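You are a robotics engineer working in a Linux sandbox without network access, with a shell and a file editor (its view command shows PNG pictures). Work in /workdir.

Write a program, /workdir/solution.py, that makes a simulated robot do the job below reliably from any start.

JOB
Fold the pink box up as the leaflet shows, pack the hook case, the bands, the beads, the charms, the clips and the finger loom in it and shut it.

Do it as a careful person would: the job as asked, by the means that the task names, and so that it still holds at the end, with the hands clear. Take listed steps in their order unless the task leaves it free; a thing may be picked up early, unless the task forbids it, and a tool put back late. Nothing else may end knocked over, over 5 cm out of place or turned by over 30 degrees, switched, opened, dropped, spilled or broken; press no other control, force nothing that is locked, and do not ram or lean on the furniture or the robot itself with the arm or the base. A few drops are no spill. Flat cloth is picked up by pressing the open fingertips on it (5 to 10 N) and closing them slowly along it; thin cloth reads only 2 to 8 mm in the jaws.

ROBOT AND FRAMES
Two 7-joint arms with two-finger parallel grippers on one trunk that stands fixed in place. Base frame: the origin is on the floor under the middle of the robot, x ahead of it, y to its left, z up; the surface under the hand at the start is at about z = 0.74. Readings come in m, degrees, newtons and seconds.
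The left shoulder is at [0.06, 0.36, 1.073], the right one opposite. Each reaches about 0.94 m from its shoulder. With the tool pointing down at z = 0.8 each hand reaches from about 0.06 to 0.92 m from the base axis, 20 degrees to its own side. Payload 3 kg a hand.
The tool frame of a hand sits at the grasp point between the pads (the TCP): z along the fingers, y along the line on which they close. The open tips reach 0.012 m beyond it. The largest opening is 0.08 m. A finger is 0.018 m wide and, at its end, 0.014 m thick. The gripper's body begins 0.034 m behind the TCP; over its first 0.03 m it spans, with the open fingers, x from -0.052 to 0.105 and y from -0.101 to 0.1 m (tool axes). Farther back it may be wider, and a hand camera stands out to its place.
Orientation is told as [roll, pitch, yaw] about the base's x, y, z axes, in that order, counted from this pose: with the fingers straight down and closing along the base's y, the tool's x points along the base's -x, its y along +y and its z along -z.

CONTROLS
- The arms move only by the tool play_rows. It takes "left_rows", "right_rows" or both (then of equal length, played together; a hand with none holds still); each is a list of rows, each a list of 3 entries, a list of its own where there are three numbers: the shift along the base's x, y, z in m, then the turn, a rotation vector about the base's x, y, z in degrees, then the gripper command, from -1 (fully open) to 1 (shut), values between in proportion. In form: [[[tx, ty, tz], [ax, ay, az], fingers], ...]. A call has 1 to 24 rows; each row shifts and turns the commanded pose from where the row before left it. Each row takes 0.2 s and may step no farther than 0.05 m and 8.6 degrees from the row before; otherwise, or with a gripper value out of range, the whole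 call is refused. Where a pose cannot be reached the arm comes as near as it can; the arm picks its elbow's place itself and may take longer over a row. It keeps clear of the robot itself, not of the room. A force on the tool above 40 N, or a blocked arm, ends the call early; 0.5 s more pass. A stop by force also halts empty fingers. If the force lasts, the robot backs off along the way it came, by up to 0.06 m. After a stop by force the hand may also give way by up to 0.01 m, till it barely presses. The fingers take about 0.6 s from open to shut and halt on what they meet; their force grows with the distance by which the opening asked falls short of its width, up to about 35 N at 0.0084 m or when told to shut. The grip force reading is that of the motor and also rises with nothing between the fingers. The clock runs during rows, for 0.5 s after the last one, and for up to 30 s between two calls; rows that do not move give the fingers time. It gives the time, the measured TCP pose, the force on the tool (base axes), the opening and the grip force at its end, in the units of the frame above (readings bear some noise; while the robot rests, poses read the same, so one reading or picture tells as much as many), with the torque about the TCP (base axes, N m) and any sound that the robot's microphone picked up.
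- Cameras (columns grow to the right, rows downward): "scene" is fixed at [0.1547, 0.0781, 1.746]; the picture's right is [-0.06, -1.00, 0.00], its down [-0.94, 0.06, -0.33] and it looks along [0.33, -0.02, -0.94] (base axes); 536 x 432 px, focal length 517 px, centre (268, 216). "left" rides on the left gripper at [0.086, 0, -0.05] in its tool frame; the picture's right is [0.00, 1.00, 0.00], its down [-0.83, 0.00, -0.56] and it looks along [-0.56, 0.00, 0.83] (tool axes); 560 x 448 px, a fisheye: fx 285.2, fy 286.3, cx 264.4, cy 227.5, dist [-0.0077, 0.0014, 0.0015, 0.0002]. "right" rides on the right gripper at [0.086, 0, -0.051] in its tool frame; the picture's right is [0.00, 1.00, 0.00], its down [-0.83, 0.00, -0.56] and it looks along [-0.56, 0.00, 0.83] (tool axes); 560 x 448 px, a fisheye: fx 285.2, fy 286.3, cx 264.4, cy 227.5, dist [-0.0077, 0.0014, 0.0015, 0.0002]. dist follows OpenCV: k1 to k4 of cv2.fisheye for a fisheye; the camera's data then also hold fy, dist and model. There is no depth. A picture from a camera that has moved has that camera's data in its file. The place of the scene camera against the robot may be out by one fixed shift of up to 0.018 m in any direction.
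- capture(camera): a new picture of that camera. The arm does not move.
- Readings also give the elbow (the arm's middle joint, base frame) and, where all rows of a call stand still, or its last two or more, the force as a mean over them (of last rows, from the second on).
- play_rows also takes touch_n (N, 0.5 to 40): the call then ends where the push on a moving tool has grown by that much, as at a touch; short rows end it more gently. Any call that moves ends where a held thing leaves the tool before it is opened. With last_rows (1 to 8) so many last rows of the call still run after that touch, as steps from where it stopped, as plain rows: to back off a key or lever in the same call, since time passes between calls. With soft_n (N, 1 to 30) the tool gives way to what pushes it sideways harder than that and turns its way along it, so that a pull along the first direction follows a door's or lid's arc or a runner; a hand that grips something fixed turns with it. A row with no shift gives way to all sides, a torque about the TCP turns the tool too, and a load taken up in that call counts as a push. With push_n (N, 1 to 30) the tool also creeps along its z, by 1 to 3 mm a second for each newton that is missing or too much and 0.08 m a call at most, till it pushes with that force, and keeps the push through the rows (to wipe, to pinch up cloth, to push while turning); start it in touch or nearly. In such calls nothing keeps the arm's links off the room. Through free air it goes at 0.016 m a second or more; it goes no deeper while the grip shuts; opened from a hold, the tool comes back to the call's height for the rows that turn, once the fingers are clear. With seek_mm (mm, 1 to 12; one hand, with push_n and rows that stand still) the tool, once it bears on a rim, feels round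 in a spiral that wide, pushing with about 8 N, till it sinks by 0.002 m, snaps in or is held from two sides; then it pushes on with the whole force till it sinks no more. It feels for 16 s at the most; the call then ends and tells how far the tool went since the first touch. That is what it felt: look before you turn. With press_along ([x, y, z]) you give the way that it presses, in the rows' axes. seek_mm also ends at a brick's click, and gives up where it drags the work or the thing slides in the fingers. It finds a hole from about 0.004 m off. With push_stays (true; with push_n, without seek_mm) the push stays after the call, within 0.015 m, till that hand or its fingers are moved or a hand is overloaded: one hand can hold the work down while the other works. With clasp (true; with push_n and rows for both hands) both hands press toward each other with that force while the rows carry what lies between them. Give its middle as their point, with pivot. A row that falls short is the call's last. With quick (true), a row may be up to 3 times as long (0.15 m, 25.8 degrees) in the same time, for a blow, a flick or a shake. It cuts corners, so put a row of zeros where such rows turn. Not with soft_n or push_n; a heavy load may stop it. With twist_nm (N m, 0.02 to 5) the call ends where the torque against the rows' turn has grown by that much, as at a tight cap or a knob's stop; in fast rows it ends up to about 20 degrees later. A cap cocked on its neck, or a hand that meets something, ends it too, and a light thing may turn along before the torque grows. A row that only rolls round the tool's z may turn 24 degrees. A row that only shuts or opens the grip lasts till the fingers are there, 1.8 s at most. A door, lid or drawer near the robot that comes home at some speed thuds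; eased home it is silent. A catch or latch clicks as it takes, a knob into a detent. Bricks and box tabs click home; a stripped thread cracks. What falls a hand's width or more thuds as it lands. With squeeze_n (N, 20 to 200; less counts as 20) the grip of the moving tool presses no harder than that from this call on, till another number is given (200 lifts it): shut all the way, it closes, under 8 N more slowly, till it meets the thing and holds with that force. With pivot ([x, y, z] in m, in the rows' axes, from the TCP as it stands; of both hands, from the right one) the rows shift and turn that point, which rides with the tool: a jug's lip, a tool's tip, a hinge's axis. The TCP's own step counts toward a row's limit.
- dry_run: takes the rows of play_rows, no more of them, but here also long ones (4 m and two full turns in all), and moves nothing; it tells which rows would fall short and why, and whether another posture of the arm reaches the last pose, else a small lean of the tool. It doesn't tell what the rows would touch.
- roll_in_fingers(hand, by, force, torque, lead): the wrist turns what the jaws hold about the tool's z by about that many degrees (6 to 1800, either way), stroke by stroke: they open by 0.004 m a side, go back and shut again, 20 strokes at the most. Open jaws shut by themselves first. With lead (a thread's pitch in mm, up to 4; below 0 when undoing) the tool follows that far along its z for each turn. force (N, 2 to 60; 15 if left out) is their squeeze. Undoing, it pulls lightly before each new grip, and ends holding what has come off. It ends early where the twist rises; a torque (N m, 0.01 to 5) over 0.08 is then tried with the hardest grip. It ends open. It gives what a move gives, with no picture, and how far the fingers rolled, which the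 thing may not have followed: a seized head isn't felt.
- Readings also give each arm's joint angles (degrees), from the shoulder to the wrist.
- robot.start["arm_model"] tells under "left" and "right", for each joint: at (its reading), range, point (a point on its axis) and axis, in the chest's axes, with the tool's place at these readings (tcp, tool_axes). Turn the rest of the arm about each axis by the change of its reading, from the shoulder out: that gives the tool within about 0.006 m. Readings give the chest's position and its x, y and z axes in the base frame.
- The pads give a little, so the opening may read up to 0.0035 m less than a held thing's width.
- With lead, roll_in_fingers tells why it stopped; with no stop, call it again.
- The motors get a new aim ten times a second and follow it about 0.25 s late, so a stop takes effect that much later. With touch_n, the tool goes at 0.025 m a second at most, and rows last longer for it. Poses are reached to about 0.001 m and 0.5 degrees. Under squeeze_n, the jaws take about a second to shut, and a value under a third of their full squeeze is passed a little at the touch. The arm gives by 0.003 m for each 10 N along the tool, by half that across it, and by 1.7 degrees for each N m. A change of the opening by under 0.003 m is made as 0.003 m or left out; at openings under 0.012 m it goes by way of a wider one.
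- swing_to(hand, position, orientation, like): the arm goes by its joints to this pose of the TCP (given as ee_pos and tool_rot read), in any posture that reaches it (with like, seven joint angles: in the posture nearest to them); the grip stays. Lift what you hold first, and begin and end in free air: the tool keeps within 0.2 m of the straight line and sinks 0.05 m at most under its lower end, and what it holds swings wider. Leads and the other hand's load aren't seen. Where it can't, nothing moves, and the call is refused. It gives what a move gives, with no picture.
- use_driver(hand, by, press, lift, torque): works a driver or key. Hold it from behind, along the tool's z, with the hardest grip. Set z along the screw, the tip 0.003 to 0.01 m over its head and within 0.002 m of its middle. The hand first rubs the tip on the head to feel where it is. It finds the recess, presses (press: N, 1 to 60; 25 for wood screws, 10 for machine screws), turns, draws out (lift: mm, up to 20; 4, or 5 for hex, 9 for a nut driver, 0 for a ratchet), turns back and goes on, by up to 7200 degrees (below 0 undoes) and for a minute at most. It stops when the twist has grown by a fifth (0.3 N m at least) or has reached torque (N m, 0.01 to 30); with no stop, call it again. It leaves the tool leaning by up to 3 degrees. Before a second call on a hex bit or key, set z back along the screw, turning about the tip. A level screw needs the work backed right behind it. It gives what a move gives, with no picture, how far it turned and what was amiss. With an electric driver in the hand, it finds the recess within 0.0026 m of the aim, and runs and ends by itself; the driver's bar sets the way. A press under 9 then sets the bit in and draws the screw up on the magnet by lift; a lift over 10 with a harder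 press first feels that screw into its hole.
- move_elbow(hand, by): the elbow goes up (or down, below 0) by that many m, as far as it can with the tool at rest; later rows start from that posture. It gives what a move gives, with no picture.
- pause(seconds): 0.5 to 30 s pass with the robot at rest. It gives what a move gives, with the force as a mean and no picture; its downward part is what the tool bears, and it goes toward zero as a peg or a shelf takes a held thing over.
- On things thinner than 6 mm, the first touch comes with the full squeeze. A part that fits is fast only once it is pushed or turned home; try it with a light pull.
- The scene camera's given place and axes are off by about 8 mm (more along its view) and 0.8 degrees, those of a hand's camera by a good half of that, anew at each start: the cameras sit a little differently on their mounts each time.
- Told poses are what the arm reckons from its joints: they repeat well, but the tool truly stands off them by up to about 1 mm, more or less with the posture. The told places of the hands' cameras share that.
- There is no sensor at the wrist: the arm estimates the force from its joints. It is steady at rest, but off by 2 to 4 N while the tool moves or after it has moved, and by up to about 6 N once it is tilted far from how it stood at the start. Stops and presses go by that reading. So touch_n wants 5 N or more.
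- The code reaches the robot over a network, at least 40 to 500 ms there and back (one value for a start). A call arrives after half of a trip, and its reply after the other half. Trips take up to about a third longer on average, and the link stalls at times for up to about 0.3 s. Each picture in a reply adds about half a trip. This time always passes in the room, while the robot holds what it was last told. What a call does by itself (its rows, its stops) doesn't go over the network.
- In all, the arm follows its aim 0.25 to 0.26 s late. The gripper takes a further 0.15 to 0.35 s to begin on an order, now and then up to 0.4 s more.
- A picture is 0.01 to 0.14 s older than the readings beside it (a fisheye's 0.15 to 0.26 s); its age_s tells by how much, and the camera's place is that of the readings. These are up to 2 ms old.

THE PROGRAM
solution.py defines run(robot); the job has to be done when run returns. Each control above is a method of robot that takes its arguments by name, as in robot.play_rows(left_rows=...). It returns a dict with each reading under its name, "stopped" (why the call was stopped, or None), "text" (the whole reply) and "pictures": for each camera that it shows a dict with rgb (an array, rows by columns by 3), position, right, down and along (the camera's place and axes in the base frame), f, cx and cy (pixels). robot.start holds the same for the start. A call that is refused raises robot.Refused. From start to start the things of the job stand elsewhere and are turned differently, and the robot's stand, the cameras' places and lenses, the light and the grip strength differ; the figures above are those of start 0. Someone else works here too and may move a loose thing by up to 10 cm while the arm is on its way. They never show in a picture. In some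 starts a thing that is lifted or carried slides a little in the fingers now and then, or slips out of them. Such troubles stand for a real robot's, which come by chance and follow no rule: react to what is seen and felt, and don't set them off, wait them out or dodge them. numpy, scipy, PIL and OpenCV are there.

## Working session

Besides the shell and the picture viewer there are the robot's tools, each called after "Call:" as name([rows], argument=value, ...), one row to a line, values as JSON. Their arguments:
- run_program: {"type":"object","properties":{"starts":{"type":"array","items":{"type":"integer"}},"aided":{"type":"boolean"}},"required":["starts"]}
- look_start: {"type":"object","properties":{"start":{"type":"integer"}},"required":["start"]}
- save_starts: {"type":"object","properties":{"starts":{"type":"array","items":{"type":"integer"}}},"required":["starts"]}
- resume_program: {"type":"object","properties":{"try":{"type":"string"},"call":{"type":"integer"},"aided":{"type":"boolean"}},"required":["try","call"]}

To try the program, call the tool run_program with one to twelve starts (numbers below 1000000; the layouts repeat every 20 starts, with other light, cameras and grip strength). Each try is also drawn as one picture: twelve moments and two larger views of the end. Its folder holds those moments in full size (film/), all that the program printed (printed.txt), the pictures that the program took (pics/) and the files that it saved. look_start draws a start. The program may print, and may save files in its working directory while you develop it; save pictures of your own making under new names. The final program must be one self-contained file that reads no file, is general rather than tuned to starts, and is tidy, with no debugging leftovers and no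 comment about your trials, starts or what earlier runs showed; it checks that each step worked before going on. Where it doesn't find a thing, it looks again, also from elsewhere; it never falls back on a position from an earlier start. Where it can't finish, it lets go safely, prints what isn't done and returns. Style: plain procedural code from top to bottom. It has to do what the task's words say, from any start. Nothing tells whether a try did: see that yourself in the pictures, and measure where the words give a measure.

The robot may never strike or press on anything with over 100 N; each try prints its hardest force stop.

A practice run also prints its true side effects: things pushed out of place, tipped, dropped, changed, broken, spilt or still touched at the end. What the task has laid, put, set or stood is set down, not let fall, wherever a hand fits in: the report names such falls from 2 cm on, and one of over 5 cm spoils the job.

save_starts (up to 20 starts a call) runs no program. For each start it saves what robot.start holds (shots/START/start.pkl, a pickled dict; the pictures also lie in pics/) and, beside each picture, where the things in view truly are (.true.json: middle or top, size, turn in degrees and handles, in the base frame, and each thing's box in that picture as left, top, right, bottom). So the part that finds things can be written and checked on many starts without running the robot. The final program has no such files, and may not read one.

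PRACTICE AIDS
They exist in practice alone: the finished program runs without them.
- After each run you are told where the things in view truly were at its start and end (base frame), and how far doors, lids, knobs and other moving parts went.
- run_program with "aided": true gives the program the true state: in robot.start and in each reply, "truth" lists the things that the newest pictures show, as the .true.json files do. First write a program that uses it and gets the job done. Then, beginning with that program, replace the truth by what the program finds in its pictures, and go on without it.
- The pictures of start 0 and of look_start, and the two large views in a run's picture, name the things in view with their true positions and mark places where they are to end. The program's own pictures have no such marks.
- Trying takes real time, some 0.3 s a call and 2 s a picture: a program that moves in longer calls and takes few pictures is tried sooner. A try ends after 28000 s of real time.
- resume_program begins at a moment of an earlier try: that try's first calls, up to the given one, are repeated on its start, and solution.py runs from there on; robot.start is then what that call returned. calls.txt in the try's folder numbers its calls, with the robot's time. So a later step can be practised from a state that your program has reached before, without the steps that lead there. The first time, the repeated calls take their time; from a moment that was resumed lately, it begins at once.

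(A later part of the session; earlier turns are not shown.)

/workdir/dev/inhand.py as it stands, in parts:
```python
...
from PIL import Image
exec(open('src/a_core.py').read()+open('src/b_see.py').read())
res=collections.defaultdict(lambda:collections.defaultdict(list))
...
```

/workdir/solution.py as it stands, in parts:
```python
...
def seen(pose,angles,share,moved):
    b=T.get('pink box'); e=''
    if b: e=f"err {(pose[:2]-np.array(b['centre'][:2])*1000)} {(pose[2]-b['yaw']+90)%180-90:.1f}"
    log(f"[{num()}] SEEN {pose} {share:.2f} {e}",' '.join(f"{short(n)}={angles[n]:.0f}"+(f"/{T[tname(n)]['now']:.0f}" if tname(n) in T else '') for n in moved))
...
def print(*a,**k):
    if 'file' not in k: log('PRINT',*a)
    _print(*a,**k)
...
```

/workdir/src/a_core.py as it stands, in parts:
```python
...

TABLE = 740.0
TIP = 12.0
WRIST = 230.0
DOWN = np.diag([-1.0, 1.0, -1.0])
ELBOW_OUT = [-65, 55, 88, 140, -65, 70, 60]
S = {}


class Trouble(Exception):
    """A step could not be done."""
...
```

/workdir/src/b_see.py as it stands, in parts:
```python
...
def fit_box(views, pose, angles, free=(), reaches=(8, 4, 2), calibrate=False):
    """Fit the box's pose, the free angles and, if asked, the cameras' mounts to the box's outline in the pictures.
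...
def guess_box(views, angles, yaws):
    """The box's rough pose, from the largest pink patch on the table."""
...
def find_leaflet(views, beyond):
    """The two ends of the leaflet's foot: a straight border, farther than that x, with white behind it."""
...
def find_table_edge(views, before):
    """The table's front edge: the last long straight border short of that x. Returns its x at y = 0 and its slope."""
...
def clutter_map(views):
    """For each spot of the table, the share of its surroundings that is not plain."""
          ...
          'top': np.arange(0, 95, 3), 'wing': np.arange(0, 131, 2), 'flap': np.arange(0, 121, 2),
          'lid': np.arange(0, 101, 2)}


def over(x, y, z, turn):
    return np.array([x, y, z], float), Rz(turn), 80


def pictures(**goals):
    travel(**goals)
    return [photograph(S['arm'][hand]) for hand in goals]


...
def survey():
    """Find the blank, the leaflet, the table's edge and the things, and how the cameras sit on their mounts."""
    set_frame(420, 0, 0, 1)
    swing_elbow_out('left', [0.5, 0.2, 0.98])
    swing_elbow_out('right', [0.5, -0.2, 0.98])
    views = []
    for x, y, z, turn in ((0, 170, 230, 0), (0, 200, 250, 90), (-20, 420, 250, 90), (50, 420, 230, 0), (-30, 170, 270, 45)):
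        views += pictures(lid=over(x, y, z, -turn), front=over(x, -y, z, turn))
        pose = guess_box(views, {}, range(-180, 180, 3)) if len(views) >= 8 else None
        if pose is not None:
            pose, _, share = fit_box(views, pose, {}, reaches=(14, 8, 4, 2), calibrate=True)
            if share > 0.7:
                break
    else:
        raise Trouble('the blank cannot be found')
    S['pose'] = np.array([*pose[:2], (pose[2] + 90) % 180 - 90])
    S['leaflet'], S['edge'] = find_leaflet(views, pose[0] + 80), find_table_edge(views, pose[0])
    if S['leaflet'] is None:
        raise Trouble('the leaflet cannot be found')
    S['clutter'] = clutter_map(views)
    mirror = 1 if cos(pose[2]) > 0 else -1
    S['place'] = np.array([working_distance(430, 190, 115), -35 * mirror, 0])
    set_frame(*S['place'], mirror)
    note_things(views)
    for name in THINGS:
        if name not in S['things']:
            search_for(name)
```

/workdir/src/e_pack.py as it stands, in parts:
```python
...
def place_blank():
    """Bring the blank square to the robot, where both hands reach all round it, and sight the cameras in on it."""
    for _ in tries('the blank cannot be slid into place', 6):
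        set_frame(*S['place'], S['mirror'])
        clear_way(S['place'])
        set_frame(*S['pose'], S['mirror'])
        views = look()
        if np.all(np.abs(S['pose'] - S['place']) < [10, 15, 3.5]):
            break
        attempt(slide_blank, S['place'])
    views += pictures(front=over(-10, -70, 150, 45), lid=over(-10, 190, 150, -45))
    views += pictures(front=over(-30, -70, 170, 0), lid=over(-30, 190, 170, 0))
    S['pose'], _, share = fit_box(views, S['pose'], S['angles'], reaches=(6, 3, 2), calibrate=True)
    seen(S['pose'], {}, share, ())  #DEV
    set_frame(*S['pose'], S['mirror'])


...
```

Call:
run_program(starts=[319,359,379,318], aided=true)

```text
start 319: the program ran to its end; ended at 128 s after 78 calls; force stops 0; side effects: none; picture: runs/091_start319/film.png
truly, at the start (base frame, m): pink box middle [0.39, 0.061, 0.741], turned 26.0 degrees; hook case middle [0.449, -0.225, 0.748], turned -139.0 degrees; pink box inside top [0.389, 0.063, 0.743], turned 26.0 degrees; bands middle [0.353, 0.449, 0.75], turned -5.0 degrees; beads middle [0.537, 0.49, 0.75], turned -65.0 degrees; charms middle [0.525, 0.392, 0.75], turned 128.0 degrees; clips middle [0.292, -0.154, 0.748], turned 4.0 degrees; finger loom middle [0.314, -0.269, 0.751], turned 134.0 degrees; leaflet middle [0.685, 0.032, 0.873], turned -105.0 degrees; pink box right lid wing middle [0.394, 0.272, 0.741], turned to 0.0 degrees (shut 90.0, open 0.0); pink box right back ear middle [0.444, 0.192, 0.741], turned to 0.0 degrees (shut 90.0, open 0.0); pink box inner wall middle [0.454, -0.073, 0.741], turned to 0.0 degrees (shut 90.0, open 0.0); pink box right front ear middle [0.527, 0.019, 0.741], turned to -0.0 degrees (shut 90.0, open 0.0); pink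 box wall top middle [0.443, -0.049, 0.741], turned to -0.0 degrees (shut 90.0, open 0.0); pink box lid flap middle [0.273, 0.305, 0.741], turned to 0.0 degrees (shut 90.0, open 0.0); pink box lid middle [0.31, 0.228, 0.741], turned to -0.0 degrees (shut 90.0, open 0.0)
truly, at the end (base frame, m): pink box middle [0.356, -0.031, 0.742], turned 2.0 degrees; hook case middle [0.54, -0.279, 0.748], turned 180.0 degrees; pink box inside top [0.356, -0.029, 0.743], turned 2.0 degrees; bands middle [0.353, 0.449, 0.75], turned -5.0 degrees; beads middle [0.537, 0.49, 0.75], turned -65.0 degrees; charms middle [0.525, 0.392, 0.75], turned 128.0 degrees; clips middle [0.44, -0.319, 0.748], turned 4.0 degrees; finger loom middle [0.44, -0.399, 0.751], turned 180.0 degrees; pink box lid flap middle [0.345, 0.239, 0.742], turned to 0.2 degrees (shut 90.0, open 0.0); pink box right lid wing middle [0.443, 0.161, 0.742], turned to 0.3 degrees (shut 90.0, open 0.0); pink box inner wall middle [0.363, -0.18, 0.742], turned to 0.1 degrees (shut 90.0, open 0.0); pink box wall top middle [0.361, -0.153, 0.741], turned to 0.0 degrees (shut 90.0, open 0.0); pink box lid middle [0.348, 0.154, 0.741], turned to 0.0 degrees (shut 90.0, open 0.0); pink box right front ear middle [0.465, -0.124, 0.742], turned to 0.0 degrees (shut 90.0, open 0.0); pink box front wall middle [0.36, -0.126, 0.742], turned to -0.0 degrees (shut 90.0, open 0.0); pink box left lid wing middle [0.254, 0.153, 0.742], turned to 0.2 degrees (shut 90.0, open 0.0)
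truly, parts that move: pink box right lid wing turns from 90 (shut) to 0 (open) degrees: 0 at the start, 0 to 0.3 on the way, 0.3 at the end; pink box right back ear turns from 90 (shut) to 0 (open) degrees: 0 at the start, 0 to 0 on the way, 0 at the end; pink box inner wall turns from 90 (shut) to 0 (open) degrees: 0 at the start, 0 to 0.1 on the way, 0.1 at the end; pink box right front ear turns from 90 (shut) to 0 (open) degrees: -0 at the start, -0 to -0 on the way, 0 at the end; pink box wall top turns from 90 (shut) to 0 (open) degrees: -0 at the start, -0 to 0.2 on the way, 0 at the end; pink box lid flap turns from 90 (shut) to 0 (open) degrees: 0 at the start, 0 to 0.2 on the way, 0.2 at the end; pink box lid turns from 90 (shut) to 0 (open) degrees: -0 at the start, -0 to 0.1 on the way, 0 at the end; pink box right side turns from 90 (shut) to 0 (open) degrees: -0 at the start, -0 to -0 on the way, 0 at the end
The box is folded, packed and shut.

start 359: the program ran to its end; ended at 161 s after 91 calls; force stops 1, the hardest at 40 N; side effects: none; picture: runs/091_start359/film.png
truly, at the start (base frame, m): pink box middle [0.39, 0.061, 0.741], turned 26.0 degrees; hook case middle [0.449, -0.225, 0.748], turned -139.0 degrees; pink box inside top [0.389, 0.063, 0.743], turned 26.0 degrees; bands middle [0.353, 0.449, 0.75], turned -5.0 degrees; beads middle [0.537, 0.49, 0.75], turned -65.0 degrees; charms middle [0.525, 0.392, 0.75], turned 128.0 degrees; clips middle [0.292, -0.154, 0.748], turned 4.0 degrees; finger loom middle [0.314, -0.269, 0.751], turned 134.0 degrees; pink box inner wall middle [0.454, -0.073, 0.741], turned to 0.0 degrees (shut 90.0, open 0.0); pink box wall top middle [0.443, -0.049, 0.741], turned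 to -0.0 degrees (shut 90.0, open 0.0); pink box front wall middle [0.431, -0.025, 0.741], turned to -0.0 degrees (shut 90.0, open 0.0); pink box right front ear middle [0.527, 0.019, 0.741], turned to -0.0 degrees (shut 90.0, open 0.0); leaflet middle [0.685, 0.032, 0.873], turned -105.0 degrees; pink box left front ear middle [0.337, -0.072, 0.741], turned to -0.0 degrees (shut 90.0, open 0.0); pink box right side middle [0.485, 0.107, 0.741], turned to -0.0 degrees (shut 90.0, open 0.0); pink box left side middle [0.295, 0.016, 0.741], turned to 0.0 degrees (shut 90.0, open 0.0)
truly, at the end (base frame, m): pink box middle [0.35, -0.035, 0.742], turned 0.0 degrees; hook case middle [0.541, -0.28, 0.748], turned 180.0 degrees; pink box inside top [0.35, -0.033, 0.743], turned 0.0 degrees; bands middle [0.353, 0.449, 0.75], turned -5.0 degrees; beads middle [0.537, 0.49, 0.75], turned -65.0 degrees; charms middle [0.525, 0.392, 0.75], turned 128.0 degrees; clips middle [0.441, -0.32, 0.748], turned 4.0 degrees; finger loom middle [0.441, -0.399, 0.751], turned 180.0 degrees; pink box lid flap middle [0.348, 0.236, 0.742], turned to 0.1 degrees (shut 90.0, open 0.0); pink box inner wall middle [0.351, -0.184, 0.742], turned to 0.1 degrees (shut 90.0, open 0.0); pink box right lid wing middle [0.444, 0.154, 0.742], turned to 0.3 degrees (shut 90.0, open 0.0); pink box wall top middle [0.351, -0.157, 0.742], turned to 0.1 degrees (shut 90.0, open 0.0); pink box right front ear middle [0.456, -0.132, 0.742], turned to 0.0 degrees (shut 90.0, open 0.0); pink box lid middle [0.349, 0.15, 0.741], turned to 0.0 degrees (shut 90.0, open 0.0); pink box front wall middle [0.351, -0.13, 0.742], turned to -0.0 degrees (shut 90.0, open 0.0); pink box left lid wing middle [0.254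, 0.153, 0.742], turned to 0.2 degrees (shut 90.0, open 0.0)
truly, parts that move: pink box inner wall turns from 90 (shut) to 0 (open) degrees: 0 at the start, 0 to 0.1 on the way, 0.1 at the end; pink box wall top turns from 90 (shut) to 0 (open) degrees: -0 at the start, -0 to 0.2 on the way, 0.1 at the end; pink box front wall turns from 90 (shut) to 0 (open) degrees: -0 at the start, -0 to -0 on the way, -0 at the end; pink box right front ear turns from 90 (shut) to 0 (open) degrees: -0 at the start, -0 to -0 on the way, 0 at the end; pink box left front ear turns from 90 (shut) to 0 (open) degrees: -0 at the start, -0 to -0 on the way, 0 at the end; pink box right side turns from 90 (shut) to 0 (open) degrees: -0 at the start, -0 to -0 on the way, 0 at the end; pink box left side turns from 90 (shut) to 0 (open) degrees: 0 at the start, 0 to 0.1 on the way, 0.1 at the end; pink box right back ear turns from 90 (shut) to 0 (open) degrees: 0 at the start, 0 to 0 on the way, 0 at the end
Trying again: a hand ran into something.
The box is folded, packed and shut.

start 379: the program ran to its end; ended at 123 s after 78 calls; force stops 0; side effects: none; picture: runs/091_start379/film.png
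truly, at the start (base frame, m): pink box middle [0.39, 0.061, 0.741], turned 26.0 degrees; hook case middle [0.449, -0.225, 0.748], turned -139.0 degrees; pink box inside top [0.389, 0.063, 0.743], turned 26.0 degrees; bands middle [0.353, 0.449, 0.75], turned -5.0 degrees; beads middle [0.537, 0.49, 0.75], turned -65.0 degrees; charms middle [0.525, 0.392, 0.75], turned 128.0 degrees; clips middle [0.292, -0.154, 0.748], turned 4.0 degrees; finger loom middle [0.314, -0.269, 0.751], turned 134.0 degrees; leaflet middle [0.685, 0.032, 0.873], turned -105.0 degrees; pink box right lid wing middle [0.394, 0.272, 0.741], turned to 0.0 degrees (shut 90.0, open 0.0); pink box inner wall middle [0.454, -0.073, 0.741], turned to 0.0 degrees (shut 90.0, open 0.0); pink box right front ear middle [0.527, 0.019, 0.741], turned to -0.0 degrees (shut 90.0, open 0.0); pink box right back ear middle [0.444, 0.192, 0.741], turned to 0.0 degrees (shut 90.0, open 0.0); pink box wall top middle [0.443, -0.049, 0.741], turned to -0.0 degrees (shut 90.0, open 0.0); pink box front wall middle [0.431, -0.025, 0.741], turned to -0.0 degrees (shut 90.0, open 0.0); pink box lid flap middle [0.273, 0.305, 0.741], turned to 0.0 degrees (shut 90.0, open 0.0)
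truly, at the end (base frame, m): pink box middle [0.354, -0.032, 0.742], turned 2.0 degrees; hook case middle [0.539, -0.279, 0.748], turned -180.0 degrees; pink box inside top [0.354, -0.03, 0.743], turned 2.0 degrees; bands middle [0.353, 0.449, 0.75], turned -5.0 degrees; beads middle [0.537, 0.49, 0.75], turned -65.0 degrees; charms middle [0.525, 0.392, 0.75], turned 128.0 degrees; clips middle [0.44, -0.319, 0.748], turned 4.0 degrees; finger loom middle [0.442, -0.399, 0.751], turned 180.0 degrees; pink box lid flap middle [0.344, 0.239, 0.742], turned to 0.1 degrees (shut 90.0, open 0.0); pink box right lid wing middle [0.442, 0.159, 0.742], turned to 0.2 degrees (shut 90.0, open 0.0); pink box inner wall middle [0.359, -0.181, 0.742], turned to 0.0 degrees (shut 90.0, open 0.0); pink box wall top middle [0.358, -0.154, 0.742], turned to 0.2 degrees (shut 90.0, open 0.0); pink box lid middle [0.347, 0.153, 0.741], turned to 0.0 degrees (shut 90.0, open 0.0); pink box right front ear middle [0.462, -0.126, 0.742], turned to 0.0 degrees (shut 90.0, open 0.0); pink box front wall middle [0.357, -0.127, 0.742], turned to -0.0 degrees (shut 90.0, open 0.0); pink box left lid wing middle [0.252, 0.153, 0.742], turned to 0.1 degrees (shut 90.0, open 0.0)
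truly, parts that move: pink box right lid wing turns from 90 (shut) to 0 (open) degrees: 0 at the start, 0 to 0.2 on the way, 0.2 at the end; pink box inner wall turns from 90 (shut) to 0 (open) degrees: 0 at the start, 0 to 0 on the way, 0 at the end; pink box right front ear turns from 90 (shut) to 0 (open) degrees: -0 at the start, -0 to -0 on the way, 0 at the end; pink box right back ear turns from 90 (shut) to 0 (open) degrees: 0 at the start, 0 to 0 on the way, 0 at the end; pink box wall top turns from 90 (shut) to 0 (open) degrees: -0 at the start, -0 to 0.2 on the way, 0.2 at the end; pink box front wall turns from 90 (shut) to 0 (open) degrees: -0 at the start, -0 to -0 on the way, -0 at the end; pink box lid flap turns from 90 (shut) to 0 (open) degrees: 0 at the start, 0 to 0.1 on the way, 0.1 at the end; pink box right side turns from 90 (shut) to 0 (open) degrees: -0 at the start, -0 to -0 on the way, 0 at the end
The box is folded, packed and shut.

start 318: the program ran to its end; ended at 141 s after 93 calls; force stops 0; side effects: none; picture: runs/091_start318/film.png
truly, at the start (base frame, m): pink box middle [0.44, -0.077, 0.741], turned -156.0 degrees; hook case middle [0.342, -0.243, 0.748], turned -64.0 degrees; pink box inside top [0.441, -0.079, 0.743], turned -156.0 degrees; bands middle [0.305, 0.217, 0.75], turned -74.0 degrees; beads middle [0.414, 0.266, 0.75], turned -40.0 degrees; charms middle [0.549, 0.272, 0.75], turned 86.0 degrees; clips middle [0.266, -0.317, 0.748], turned 9.0 degrees; finger loom middle [0.348, -0.395, 0.751], turned 126.0 degrees; pink box left front ear middle [0.498, 0.054, 0.741], turned to -0.0 degrees (shut 90.0, open 0.0); leaflet middle [0.757, 0.006, 0.873], turned -85.0 degrees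; pink box lid flap middle [0.548, -0.326, 0.741], turned to 0.0 degrees (shut 90.0, open 0.0); pink box left side middle [0.537, -0.036, 0.741], turned to -0.0 degrees (shut 90.0, open 0.0); pink box lid middle [0.514, -0.247, 0.741], turned to 0.0 degrees (shut 90.0, open 0.0); pink box left lid wing middle [0.602, -0.212, 0.741], turned to 0.0 degrees (shut 90.0, open 0.0); pink box inner wall middle [0.381, 0.059, 0.741], turned to 0.0 degrees (shut 90.0, open 0.0); pink box wall top middle [0.392, 0.035, 0.741], turned to -0.0 degrees (shut 90.0, open 0.0)
truly, at the end (base frame, m): pink box middle [0.431, 0.033, 0.742], turned -179.0 degrees; hook case middle [0.458, -0.439, 0.748], turned 180.0 degrees; pink box inside top [0.431, 0.031, 0.743], turned -179.0 degrees; bands middle [0.462, 0.359, 0.75], turned -82.0 degrees; beads middle [0.541, 0.359, 0.75], turned -44.0 degrees; charms middle [0.549, 0.272, 0.75], turned 86.0 degrees; clips middle [0.266, -0.317, 0.748], turned 9.0 degrees; finger loom middle [0.348, -0.395, 0.751], turned 126.0 degrees; pink box lid flap middle [0.433, -0.238, 0.742], turned to 0.4 degrees (shut 90.0, open 0.0); pink box inner wall middle [0.429, 0.181, 0.742], turned to 0.1 degrees (shut 90.0, open 0.0); pink box wall top middle [0.43, 0.155, 0.742], turned to 0.2 degrees (shut 90.0, open 0.0); pink box lid middle [0.432, -0.153, 0.741], turned to 0.0 degrees (shut 90.0, open 0.0); pink box left lid wing middle [0.527, -0.155, 0.742], turned to 0.5 degrees (shut 90.0, open 0.0); pink box right lid wing middle [0.337, -0.156, 0.742], turned to 0.3 degrees (shut 90.0, open 0.0); pink box front wall middle [0.43, 0.128, 0.741], turned to -0.0 degrees (shut 90.0, open 0.0); pink box left front ear middle [0.535, 0.131, 0.742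], turned to 0.0 degrees (shut 90.0, open 0.0)
truly, parts that move: pink box left front ear turns from 90 (shut) to 0 (open) degrees: -0 at the start, -0 to -0 on the way, 0 at the end; pink box lid flap turns from 90 (shut) to 0 (open) degrees: 0 at the start, 0 to 0.4 on the way, 0.4 at the end; pink box left side turns from 90 (shut) to 0 (open) degrees: -0 at the start, -0 to 0.1 on the way, 0.1 at the end; pink box lid turns from 90 (shut) to 0 (open) degrees: 0 at the start, 0 to 0.1 on the way, 0 at the end; pink box left lid wing turns from 90 (shut) to 0 (open) degrees: 0 at the start, 0 to 0.5 on the way, 0.5 at the end; pink box inner wall turns from 90 (shut) to 0 (open) degrees: 0 at the start, 0 to 0.2 on the way, 0.1 at the end; pink box wall top turns from 90 (shut) to 0 (open) degrees: -0 at the start, -0.1 to 0.2 on the way, 0.2 at the end; pink box front wall turns from 90 (shut) to 0 (open) degrees: -0 at the start, -0 to -0 on the way, -0 at the end
The box is folded, packed and shut.
```

```bash
cd /workdir; for d in runs/091_start{319,359,379,318}; do echo $d; grep -E "THING|close_on|attempt<pick|draw|SWING|reach" $d/log.txt | grep -v "close_on<attempt.* [23][0-9]\.[0-9]\]" | sed -E 's/\[ +/[/g; s/ +/ /g' | head -22 | cut -c1-100; done;  grep -B6 -A4 "passed its" runs/091_start359/log.txt | cut -c1-250
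```

```text
runs/091_start319
[17] THING clips err [0.1 0.1] 0 floor 0
[19] close_on<attempt f[-58.6 -118.6 4.2] F[0 -1 0] g56 |[39 96 1] 26 0
[20] grip<close_on f[-58.6 -118.6 4.3] F[0 0 0] g35 |[39 96 1] 26 0
[29] THING finger loom err [0.3 -0.6] 0 floor 0
[30] close_on<attempt f[-35.7 -234. 30. ] F[0 2 0] g46 |[39 96 1] 26 0
[31] close_on<attempt f[-35.7 -233.9 5.1] F[-1 1 -1] g46 |[39 96 1] 26 0
[32] grip<close_on f[-35.9 -234. 5. ] F[-1 0 -1] g25 |[39 96 1] 26 0
[41] THING hook case err [-0.6 0.1] -0 floor 0
[43] close_on<attempt f[97.3 -189. 4.6] F[0 0 -1] g40 |[39 96 1] 26 0
[44] grip<close_on f[97.3 -189.1 4.7] F[1 0 -2] g19 |[39 96 1] 26 0
SWING right
runs/091_start359
[17] THING clips err [-0.5 0.4] 0 floor 0
[19] close_on<attempt f[-57.2 -118.5 4.5] F[-1 0 1] g56 |[41 96 1] 26 0
[20] grip<close_on f[-57.3 -118.6 4.6] F[-1 0 1] g35 |[41 96 1] 26 0
[29] THING finger loom err [-0.6 -0.4] 0 floor 0
[31] close_on<attempt f[-35.2 -234.1 5. ] F[1 0 0] g46 |[41 96 1] 26 0
[32] grip<close_on f[-35. -234.1 5. ] F[1 0 1] g25 |[41 96 1] 26 0
[41] THING hook case err [-0.9 -0.5] -0 floor 0
[43] close_on<attempt f[99.9 -189.8 4.9] F[-1 0 0] g40 |[41 96 1] 26 0
[44] grip<close_on f[99.9 -189.9 4.9] F[-1 0 0] g20 |[41 96 1] 26 0
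SWING right
runs/091_start379
[17] THING clips err [0.5 1.3] 0 floor 0
[19] close_on<attempt f[-56.8 -117.4 4.7] F[-1 0 0] g56 |[41 96 1] 26 0
[20] grip<close_on f[-56.8 -117.6 4.8] F[-1 0 0] g35 |[41 96 1] 26 0
[29] THING finger loom err [1.5 0.8] 0 floor 0
[31] close_on<attempt f[-33.9 -233. 4.9] F[0 2 0] g46 |[41 96 1] 26 0
[32] grip<close_on f[-34.1 -232.9 4.9] F[0 1 -1] g25 |[41 96 1] 26 0
[41] THING hook case err [-0.1 0.6] 0 floor 0
[42] close_on<attempt f[99.2 -188.6 30. ] F[0 1 0] g40 |[41 96 1] 26 0
[43] close_on<attempt f[99.7 -188.9 4.5] F[-1 0 1] g40 |[41 96 1] 26 0
[44] grip<close_on f[99.7 -188.5 4.9] F[0 0 0] g20 |[41 96 1] 26 0
SWING right
runs/091_start318
[17] THING bands err [-0.3 1. ] 0 floor 0
[19] close_on<attempt f[-126.5 -182.7 4.3] F[0 0 1] g63 |[10 112 1] 24 0
[20] grip<close_on f[-126.4 -182.4 4.2] F[1 1 0] g42 |[10 112 1] 24 0
[30] THING hook case err [0.1 1.1] -0 floor 0
[32] close_on<attempt l[-88.5 276.5 4.2] F[3 -2 -3] g40 |[10 112 1] 24 0
[33] grip<close_on l[-88.5 276.5 4.2] F[3 -1 -3] g20 |[10 112 1] 24 0
[43] THING beads err [-1. 0.4] 0 floor 0
[45] close_on<attempt f[-17.6 -230.8 3.8] F[-1 0 2] g63 |[10 112 1] 24 0
[46] grip<close_on f[-17.7 -230.8 3.8] F[-1 0 2] g42 |[10 112 1] 24 0
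SWING left
[60] hold_down<slide_blank f[  30.9 -109.4    3.2] F[-3  0 10] g0    |[ 1 -1  2] 0 0
[61] travel<hold_down l[ 28.7 171.3  30.3] F[ 1 -1  2] g0    |[1 0 2] 0 0
[62] travel<hold_down l[ 29.3 170.1   9.8] F[0 0 3] g0    |[1 0 2] 0 0
[63] hold_down<slide_blank l[ 28.9 170.9   4.4] F[ 1  4 15] g0    |[1 0 2] 0 0
[64] hold_down<slide_blank l[ 28.9 170.9   4.4] F[ 1  4 15] g0    |[1 0 2] 0 0
[65] slide_blank<attempt l[ 25.5 108.4   4.6] F[ 2  6 14] g0 f[ -52.4 -158.9    3.4] F[4 3 9] g0    |[-46 -46   2] -15 0
[66] slide_blank<attempt l[22.  77.4  4.8] F[1 0 3] g0 f[ -89.4 -177.2    3.6] F[-1  1  0] g0 ['stopped in row 11 (left hand): the force on the tool passed its limit at 40 N (the readings are from after the stop); the commanded pose is now the measur
PRINT Trying again: a hand ran into something.
[67] attempt<place_blank l[22.7 77.7 19.2] F[-1  0  0] g0 f[ -89.5 -177.1   17.9] F[-1 -1  0] g0    |[-66 -66   2] -22 0
[68] travel<pictures f[   0.6 -150.5  190.1] F[-1 -1  0] g80 l[  0.2 200.4 189.4] F[ 1 -1  0] g80    |[-66 -66   2] -22 0
[69] cap right   |[-66 -66   2] -22 0
```

```bash
cd /workdir; python3 - <<'E'
p='src/b_see.py'; s=open(p).read()
old=s[s.index("    for x, y, z, turn in ((0, 170, 230, 0)"):s.index("    S['clutter'] = clutter_map(views)")]
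new='''    for x, y, z, turn in VANTAGES:
        views += pictures(lid=over(x, y, z, -turn), front=over(x, -y, z, turn))
        pose = guess_box(views, {}, range(-180, 180, 3)) if len(views) >= 8 else None
        if pose is not None:
            pose, _, share = fit_box(views, pose, {}, reaches=(14, 8, 4, 2), calibrate=True)
            S['leaflet'] = find_leaflet(views, pose[0] + 80)
            if share > 0.7 and S['leaflet'] is not None:
                break
    else:
        raise Trouble('the blank and the leaflet behind it cannot be made out')
    S['pose'] = np.array([*pose[:2], (pose[2] + 90) % 180 - 90])
    S['edge'] = find_table_edge(views, pose[0])
'''
s=s.replace(old,new)
s=s.replace("""          'lid': np.arange(0, 101, 2)}
""","""          'lid': np.arange(0, 101, 2)}
VANTAGES = [(0, 170, 230, 0), (0, 200, 250, 90), (-20, 420, 250, 90), (50, 420, 230, 0), (-30, 170, 270, 45), (10, 300, 270, 60)]
""")
open(p,'w').write(s)
p='src/e_pack.py'; s=open(p).read()
s=s.replace("""    S['pose'], _, share = fit_box(views, S['pose'], S['angles'], reaches=(6, 3, 2), calibrate=True)
    seen(S['pose'], {}, share, ())  #DEV
""","""    S['pose'] = fit_box(views, S['pose'], S['angles'], reaches=(6, 3, 2), calibrate=True)[0]
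""")
open(p,'w').write(s)
p='src/a_core.py'; s=open(p).read()
s='''"""Fold the pink mailer box, pack the six things in it and shut it.

The box's outline, fitted to the hand cameras' pictures, gives its pose and the angles of its panels.
The two hands are named for the ends of the box at which they work: 'front' and 'lid'.
A hand's pose is (fingertips' middle, turn from straight down, opening) in the box's frame, in mm and degrees.
"""
'''+s
s=s.replace('''TABLE = 740.0
TIP = 12.0
WRIST = 230.0
DOWN = np.diag([-1.0, 1.0, -1.0])
ELBOW_OUT = [-65, 55, 88, 140, -65, 70, 60]
S = {}
''','''TABLE = 740.0  # height of the table
TIP = 12.0  # from the grasp point to the fingertips
WRIST = 230.0  # from the fingertips to the wrist
DOWN = np.diag([-1.0, 1.0, -1.0])
ELBOW_OUT = [-65, 55, 88, 140, -65, 70, 60]
S = {}  # the robot, its last readings and what is known of the scene
''')
open(p,'w').write(s)
E
cat > dev/final.sh <<'E'
#!/bin/bash
cd /workdir; cat src/[a-x]_*.py | grep -v '#DEV' > solution.py; python3 -m py_compile solution.py; rm -rf __pycache__
python3 - <<'P'
import ast,re,builtins
s=open('/workdir/solution.py').read(); t=ast.parse(s)
names=[n.name for n in t.body if isinstance(n,(ast.FunctionDef,ast.ClassDef))]+[x.id for n in t.body if isinstance(n,ast.Assign) for x in n.targets]
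print('lines',s.count('\n'),'unused',[n for n in names if len(re.findall(r'\b'+n+r'\b',s))<2])
for f in t.body:
    if isinstance(f,ast.FunctionDef):
        st={n.id for n in ast.walk(f) if isinstance(n,ast.Name) and isinstance(n.ctx,ast.Store)}|{a.arg for n in ast.walk(f) if isinstance(n,ast.arguments) for a in n.args+[x for x in (n.vararg,n.kwarg) if x]}|{n.name for n in ast.walk(f) if isinstance(n,(ast.FunctionDef,ast.ExceptHandler)) and n is not f}
        ld={n.id for n in ast.walk(f) if isinstance(n,ast.Name) and isinstance(n.ctx,ast.Load)}
        if st-ld-{'_',None}: print(f.name,'unused',st-ld-{'_',None})
        u=ld-st-set(names)-set(dir(builtins))-{'np','cv2','re','suppress','Rotation','least_squares'}
        if u: print(f.name,'undefined',u)
print('longest',max(map(len,s.split('\n'))), sum(len(l)>130 for l in s.split('\n')))
P
E
chmod +x dev/final.sh; dev/final.sh; grep -n -i -E "log\(|trace|dbg|open\(|truth" solution.py; tail -32 solution.py
```

```text
lines 1541 unused ['run']
longest 136 3
432:            change = np.diff(np.log(sample(view['rgb'], line) + 10), axis=1)[:, 0]
489:        total[2:-2] += seen * contrast(np.log(far / near))
613:        light = np.log(from_above([view], 0).sum(2) + 30)


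# ---------------------------------------------------------------- the job

STEPS = [(survey, 'finding the box and the things'), (place_blank, 'laying the blank straight'),
         (fold_sides, 'raising the sides'), (fold_all_ears, 'folding the ears'), (fold_front, 'rolling the front wall'),
         (fold_lid_edges, 'folding the wings and the flap'), (pack, 'packing'), (shut, 'shutting the lid')]


def let_go():
    """Set down whatever is still held, and take both hands out of the way."""
    hand = S['holding']
    if hand:
        move(step=5, options=dict(touch_n=8), **{hand: [raised(aimed(hand), HOLD)]})
        release(hand)
    retire('front', 'lid')


def run(robot):
    begin(robot)
    for number, (step, _) in enumerate(STEPS):
        try:
            step()
        except (Trouble, robot.Refused) as trouble:
            print(f'Stopped: {trouble}. Not done: ' + ', '.join(what for _, what in STEPS[number:]) + '.')
            break
    else:
        print('The box is folded, packed and shut.')
    try:
        let_go()
    except (Trouble, robot.Refused) as trouble:
        print(f'The hands are not drawn back: {trouble}.')
```

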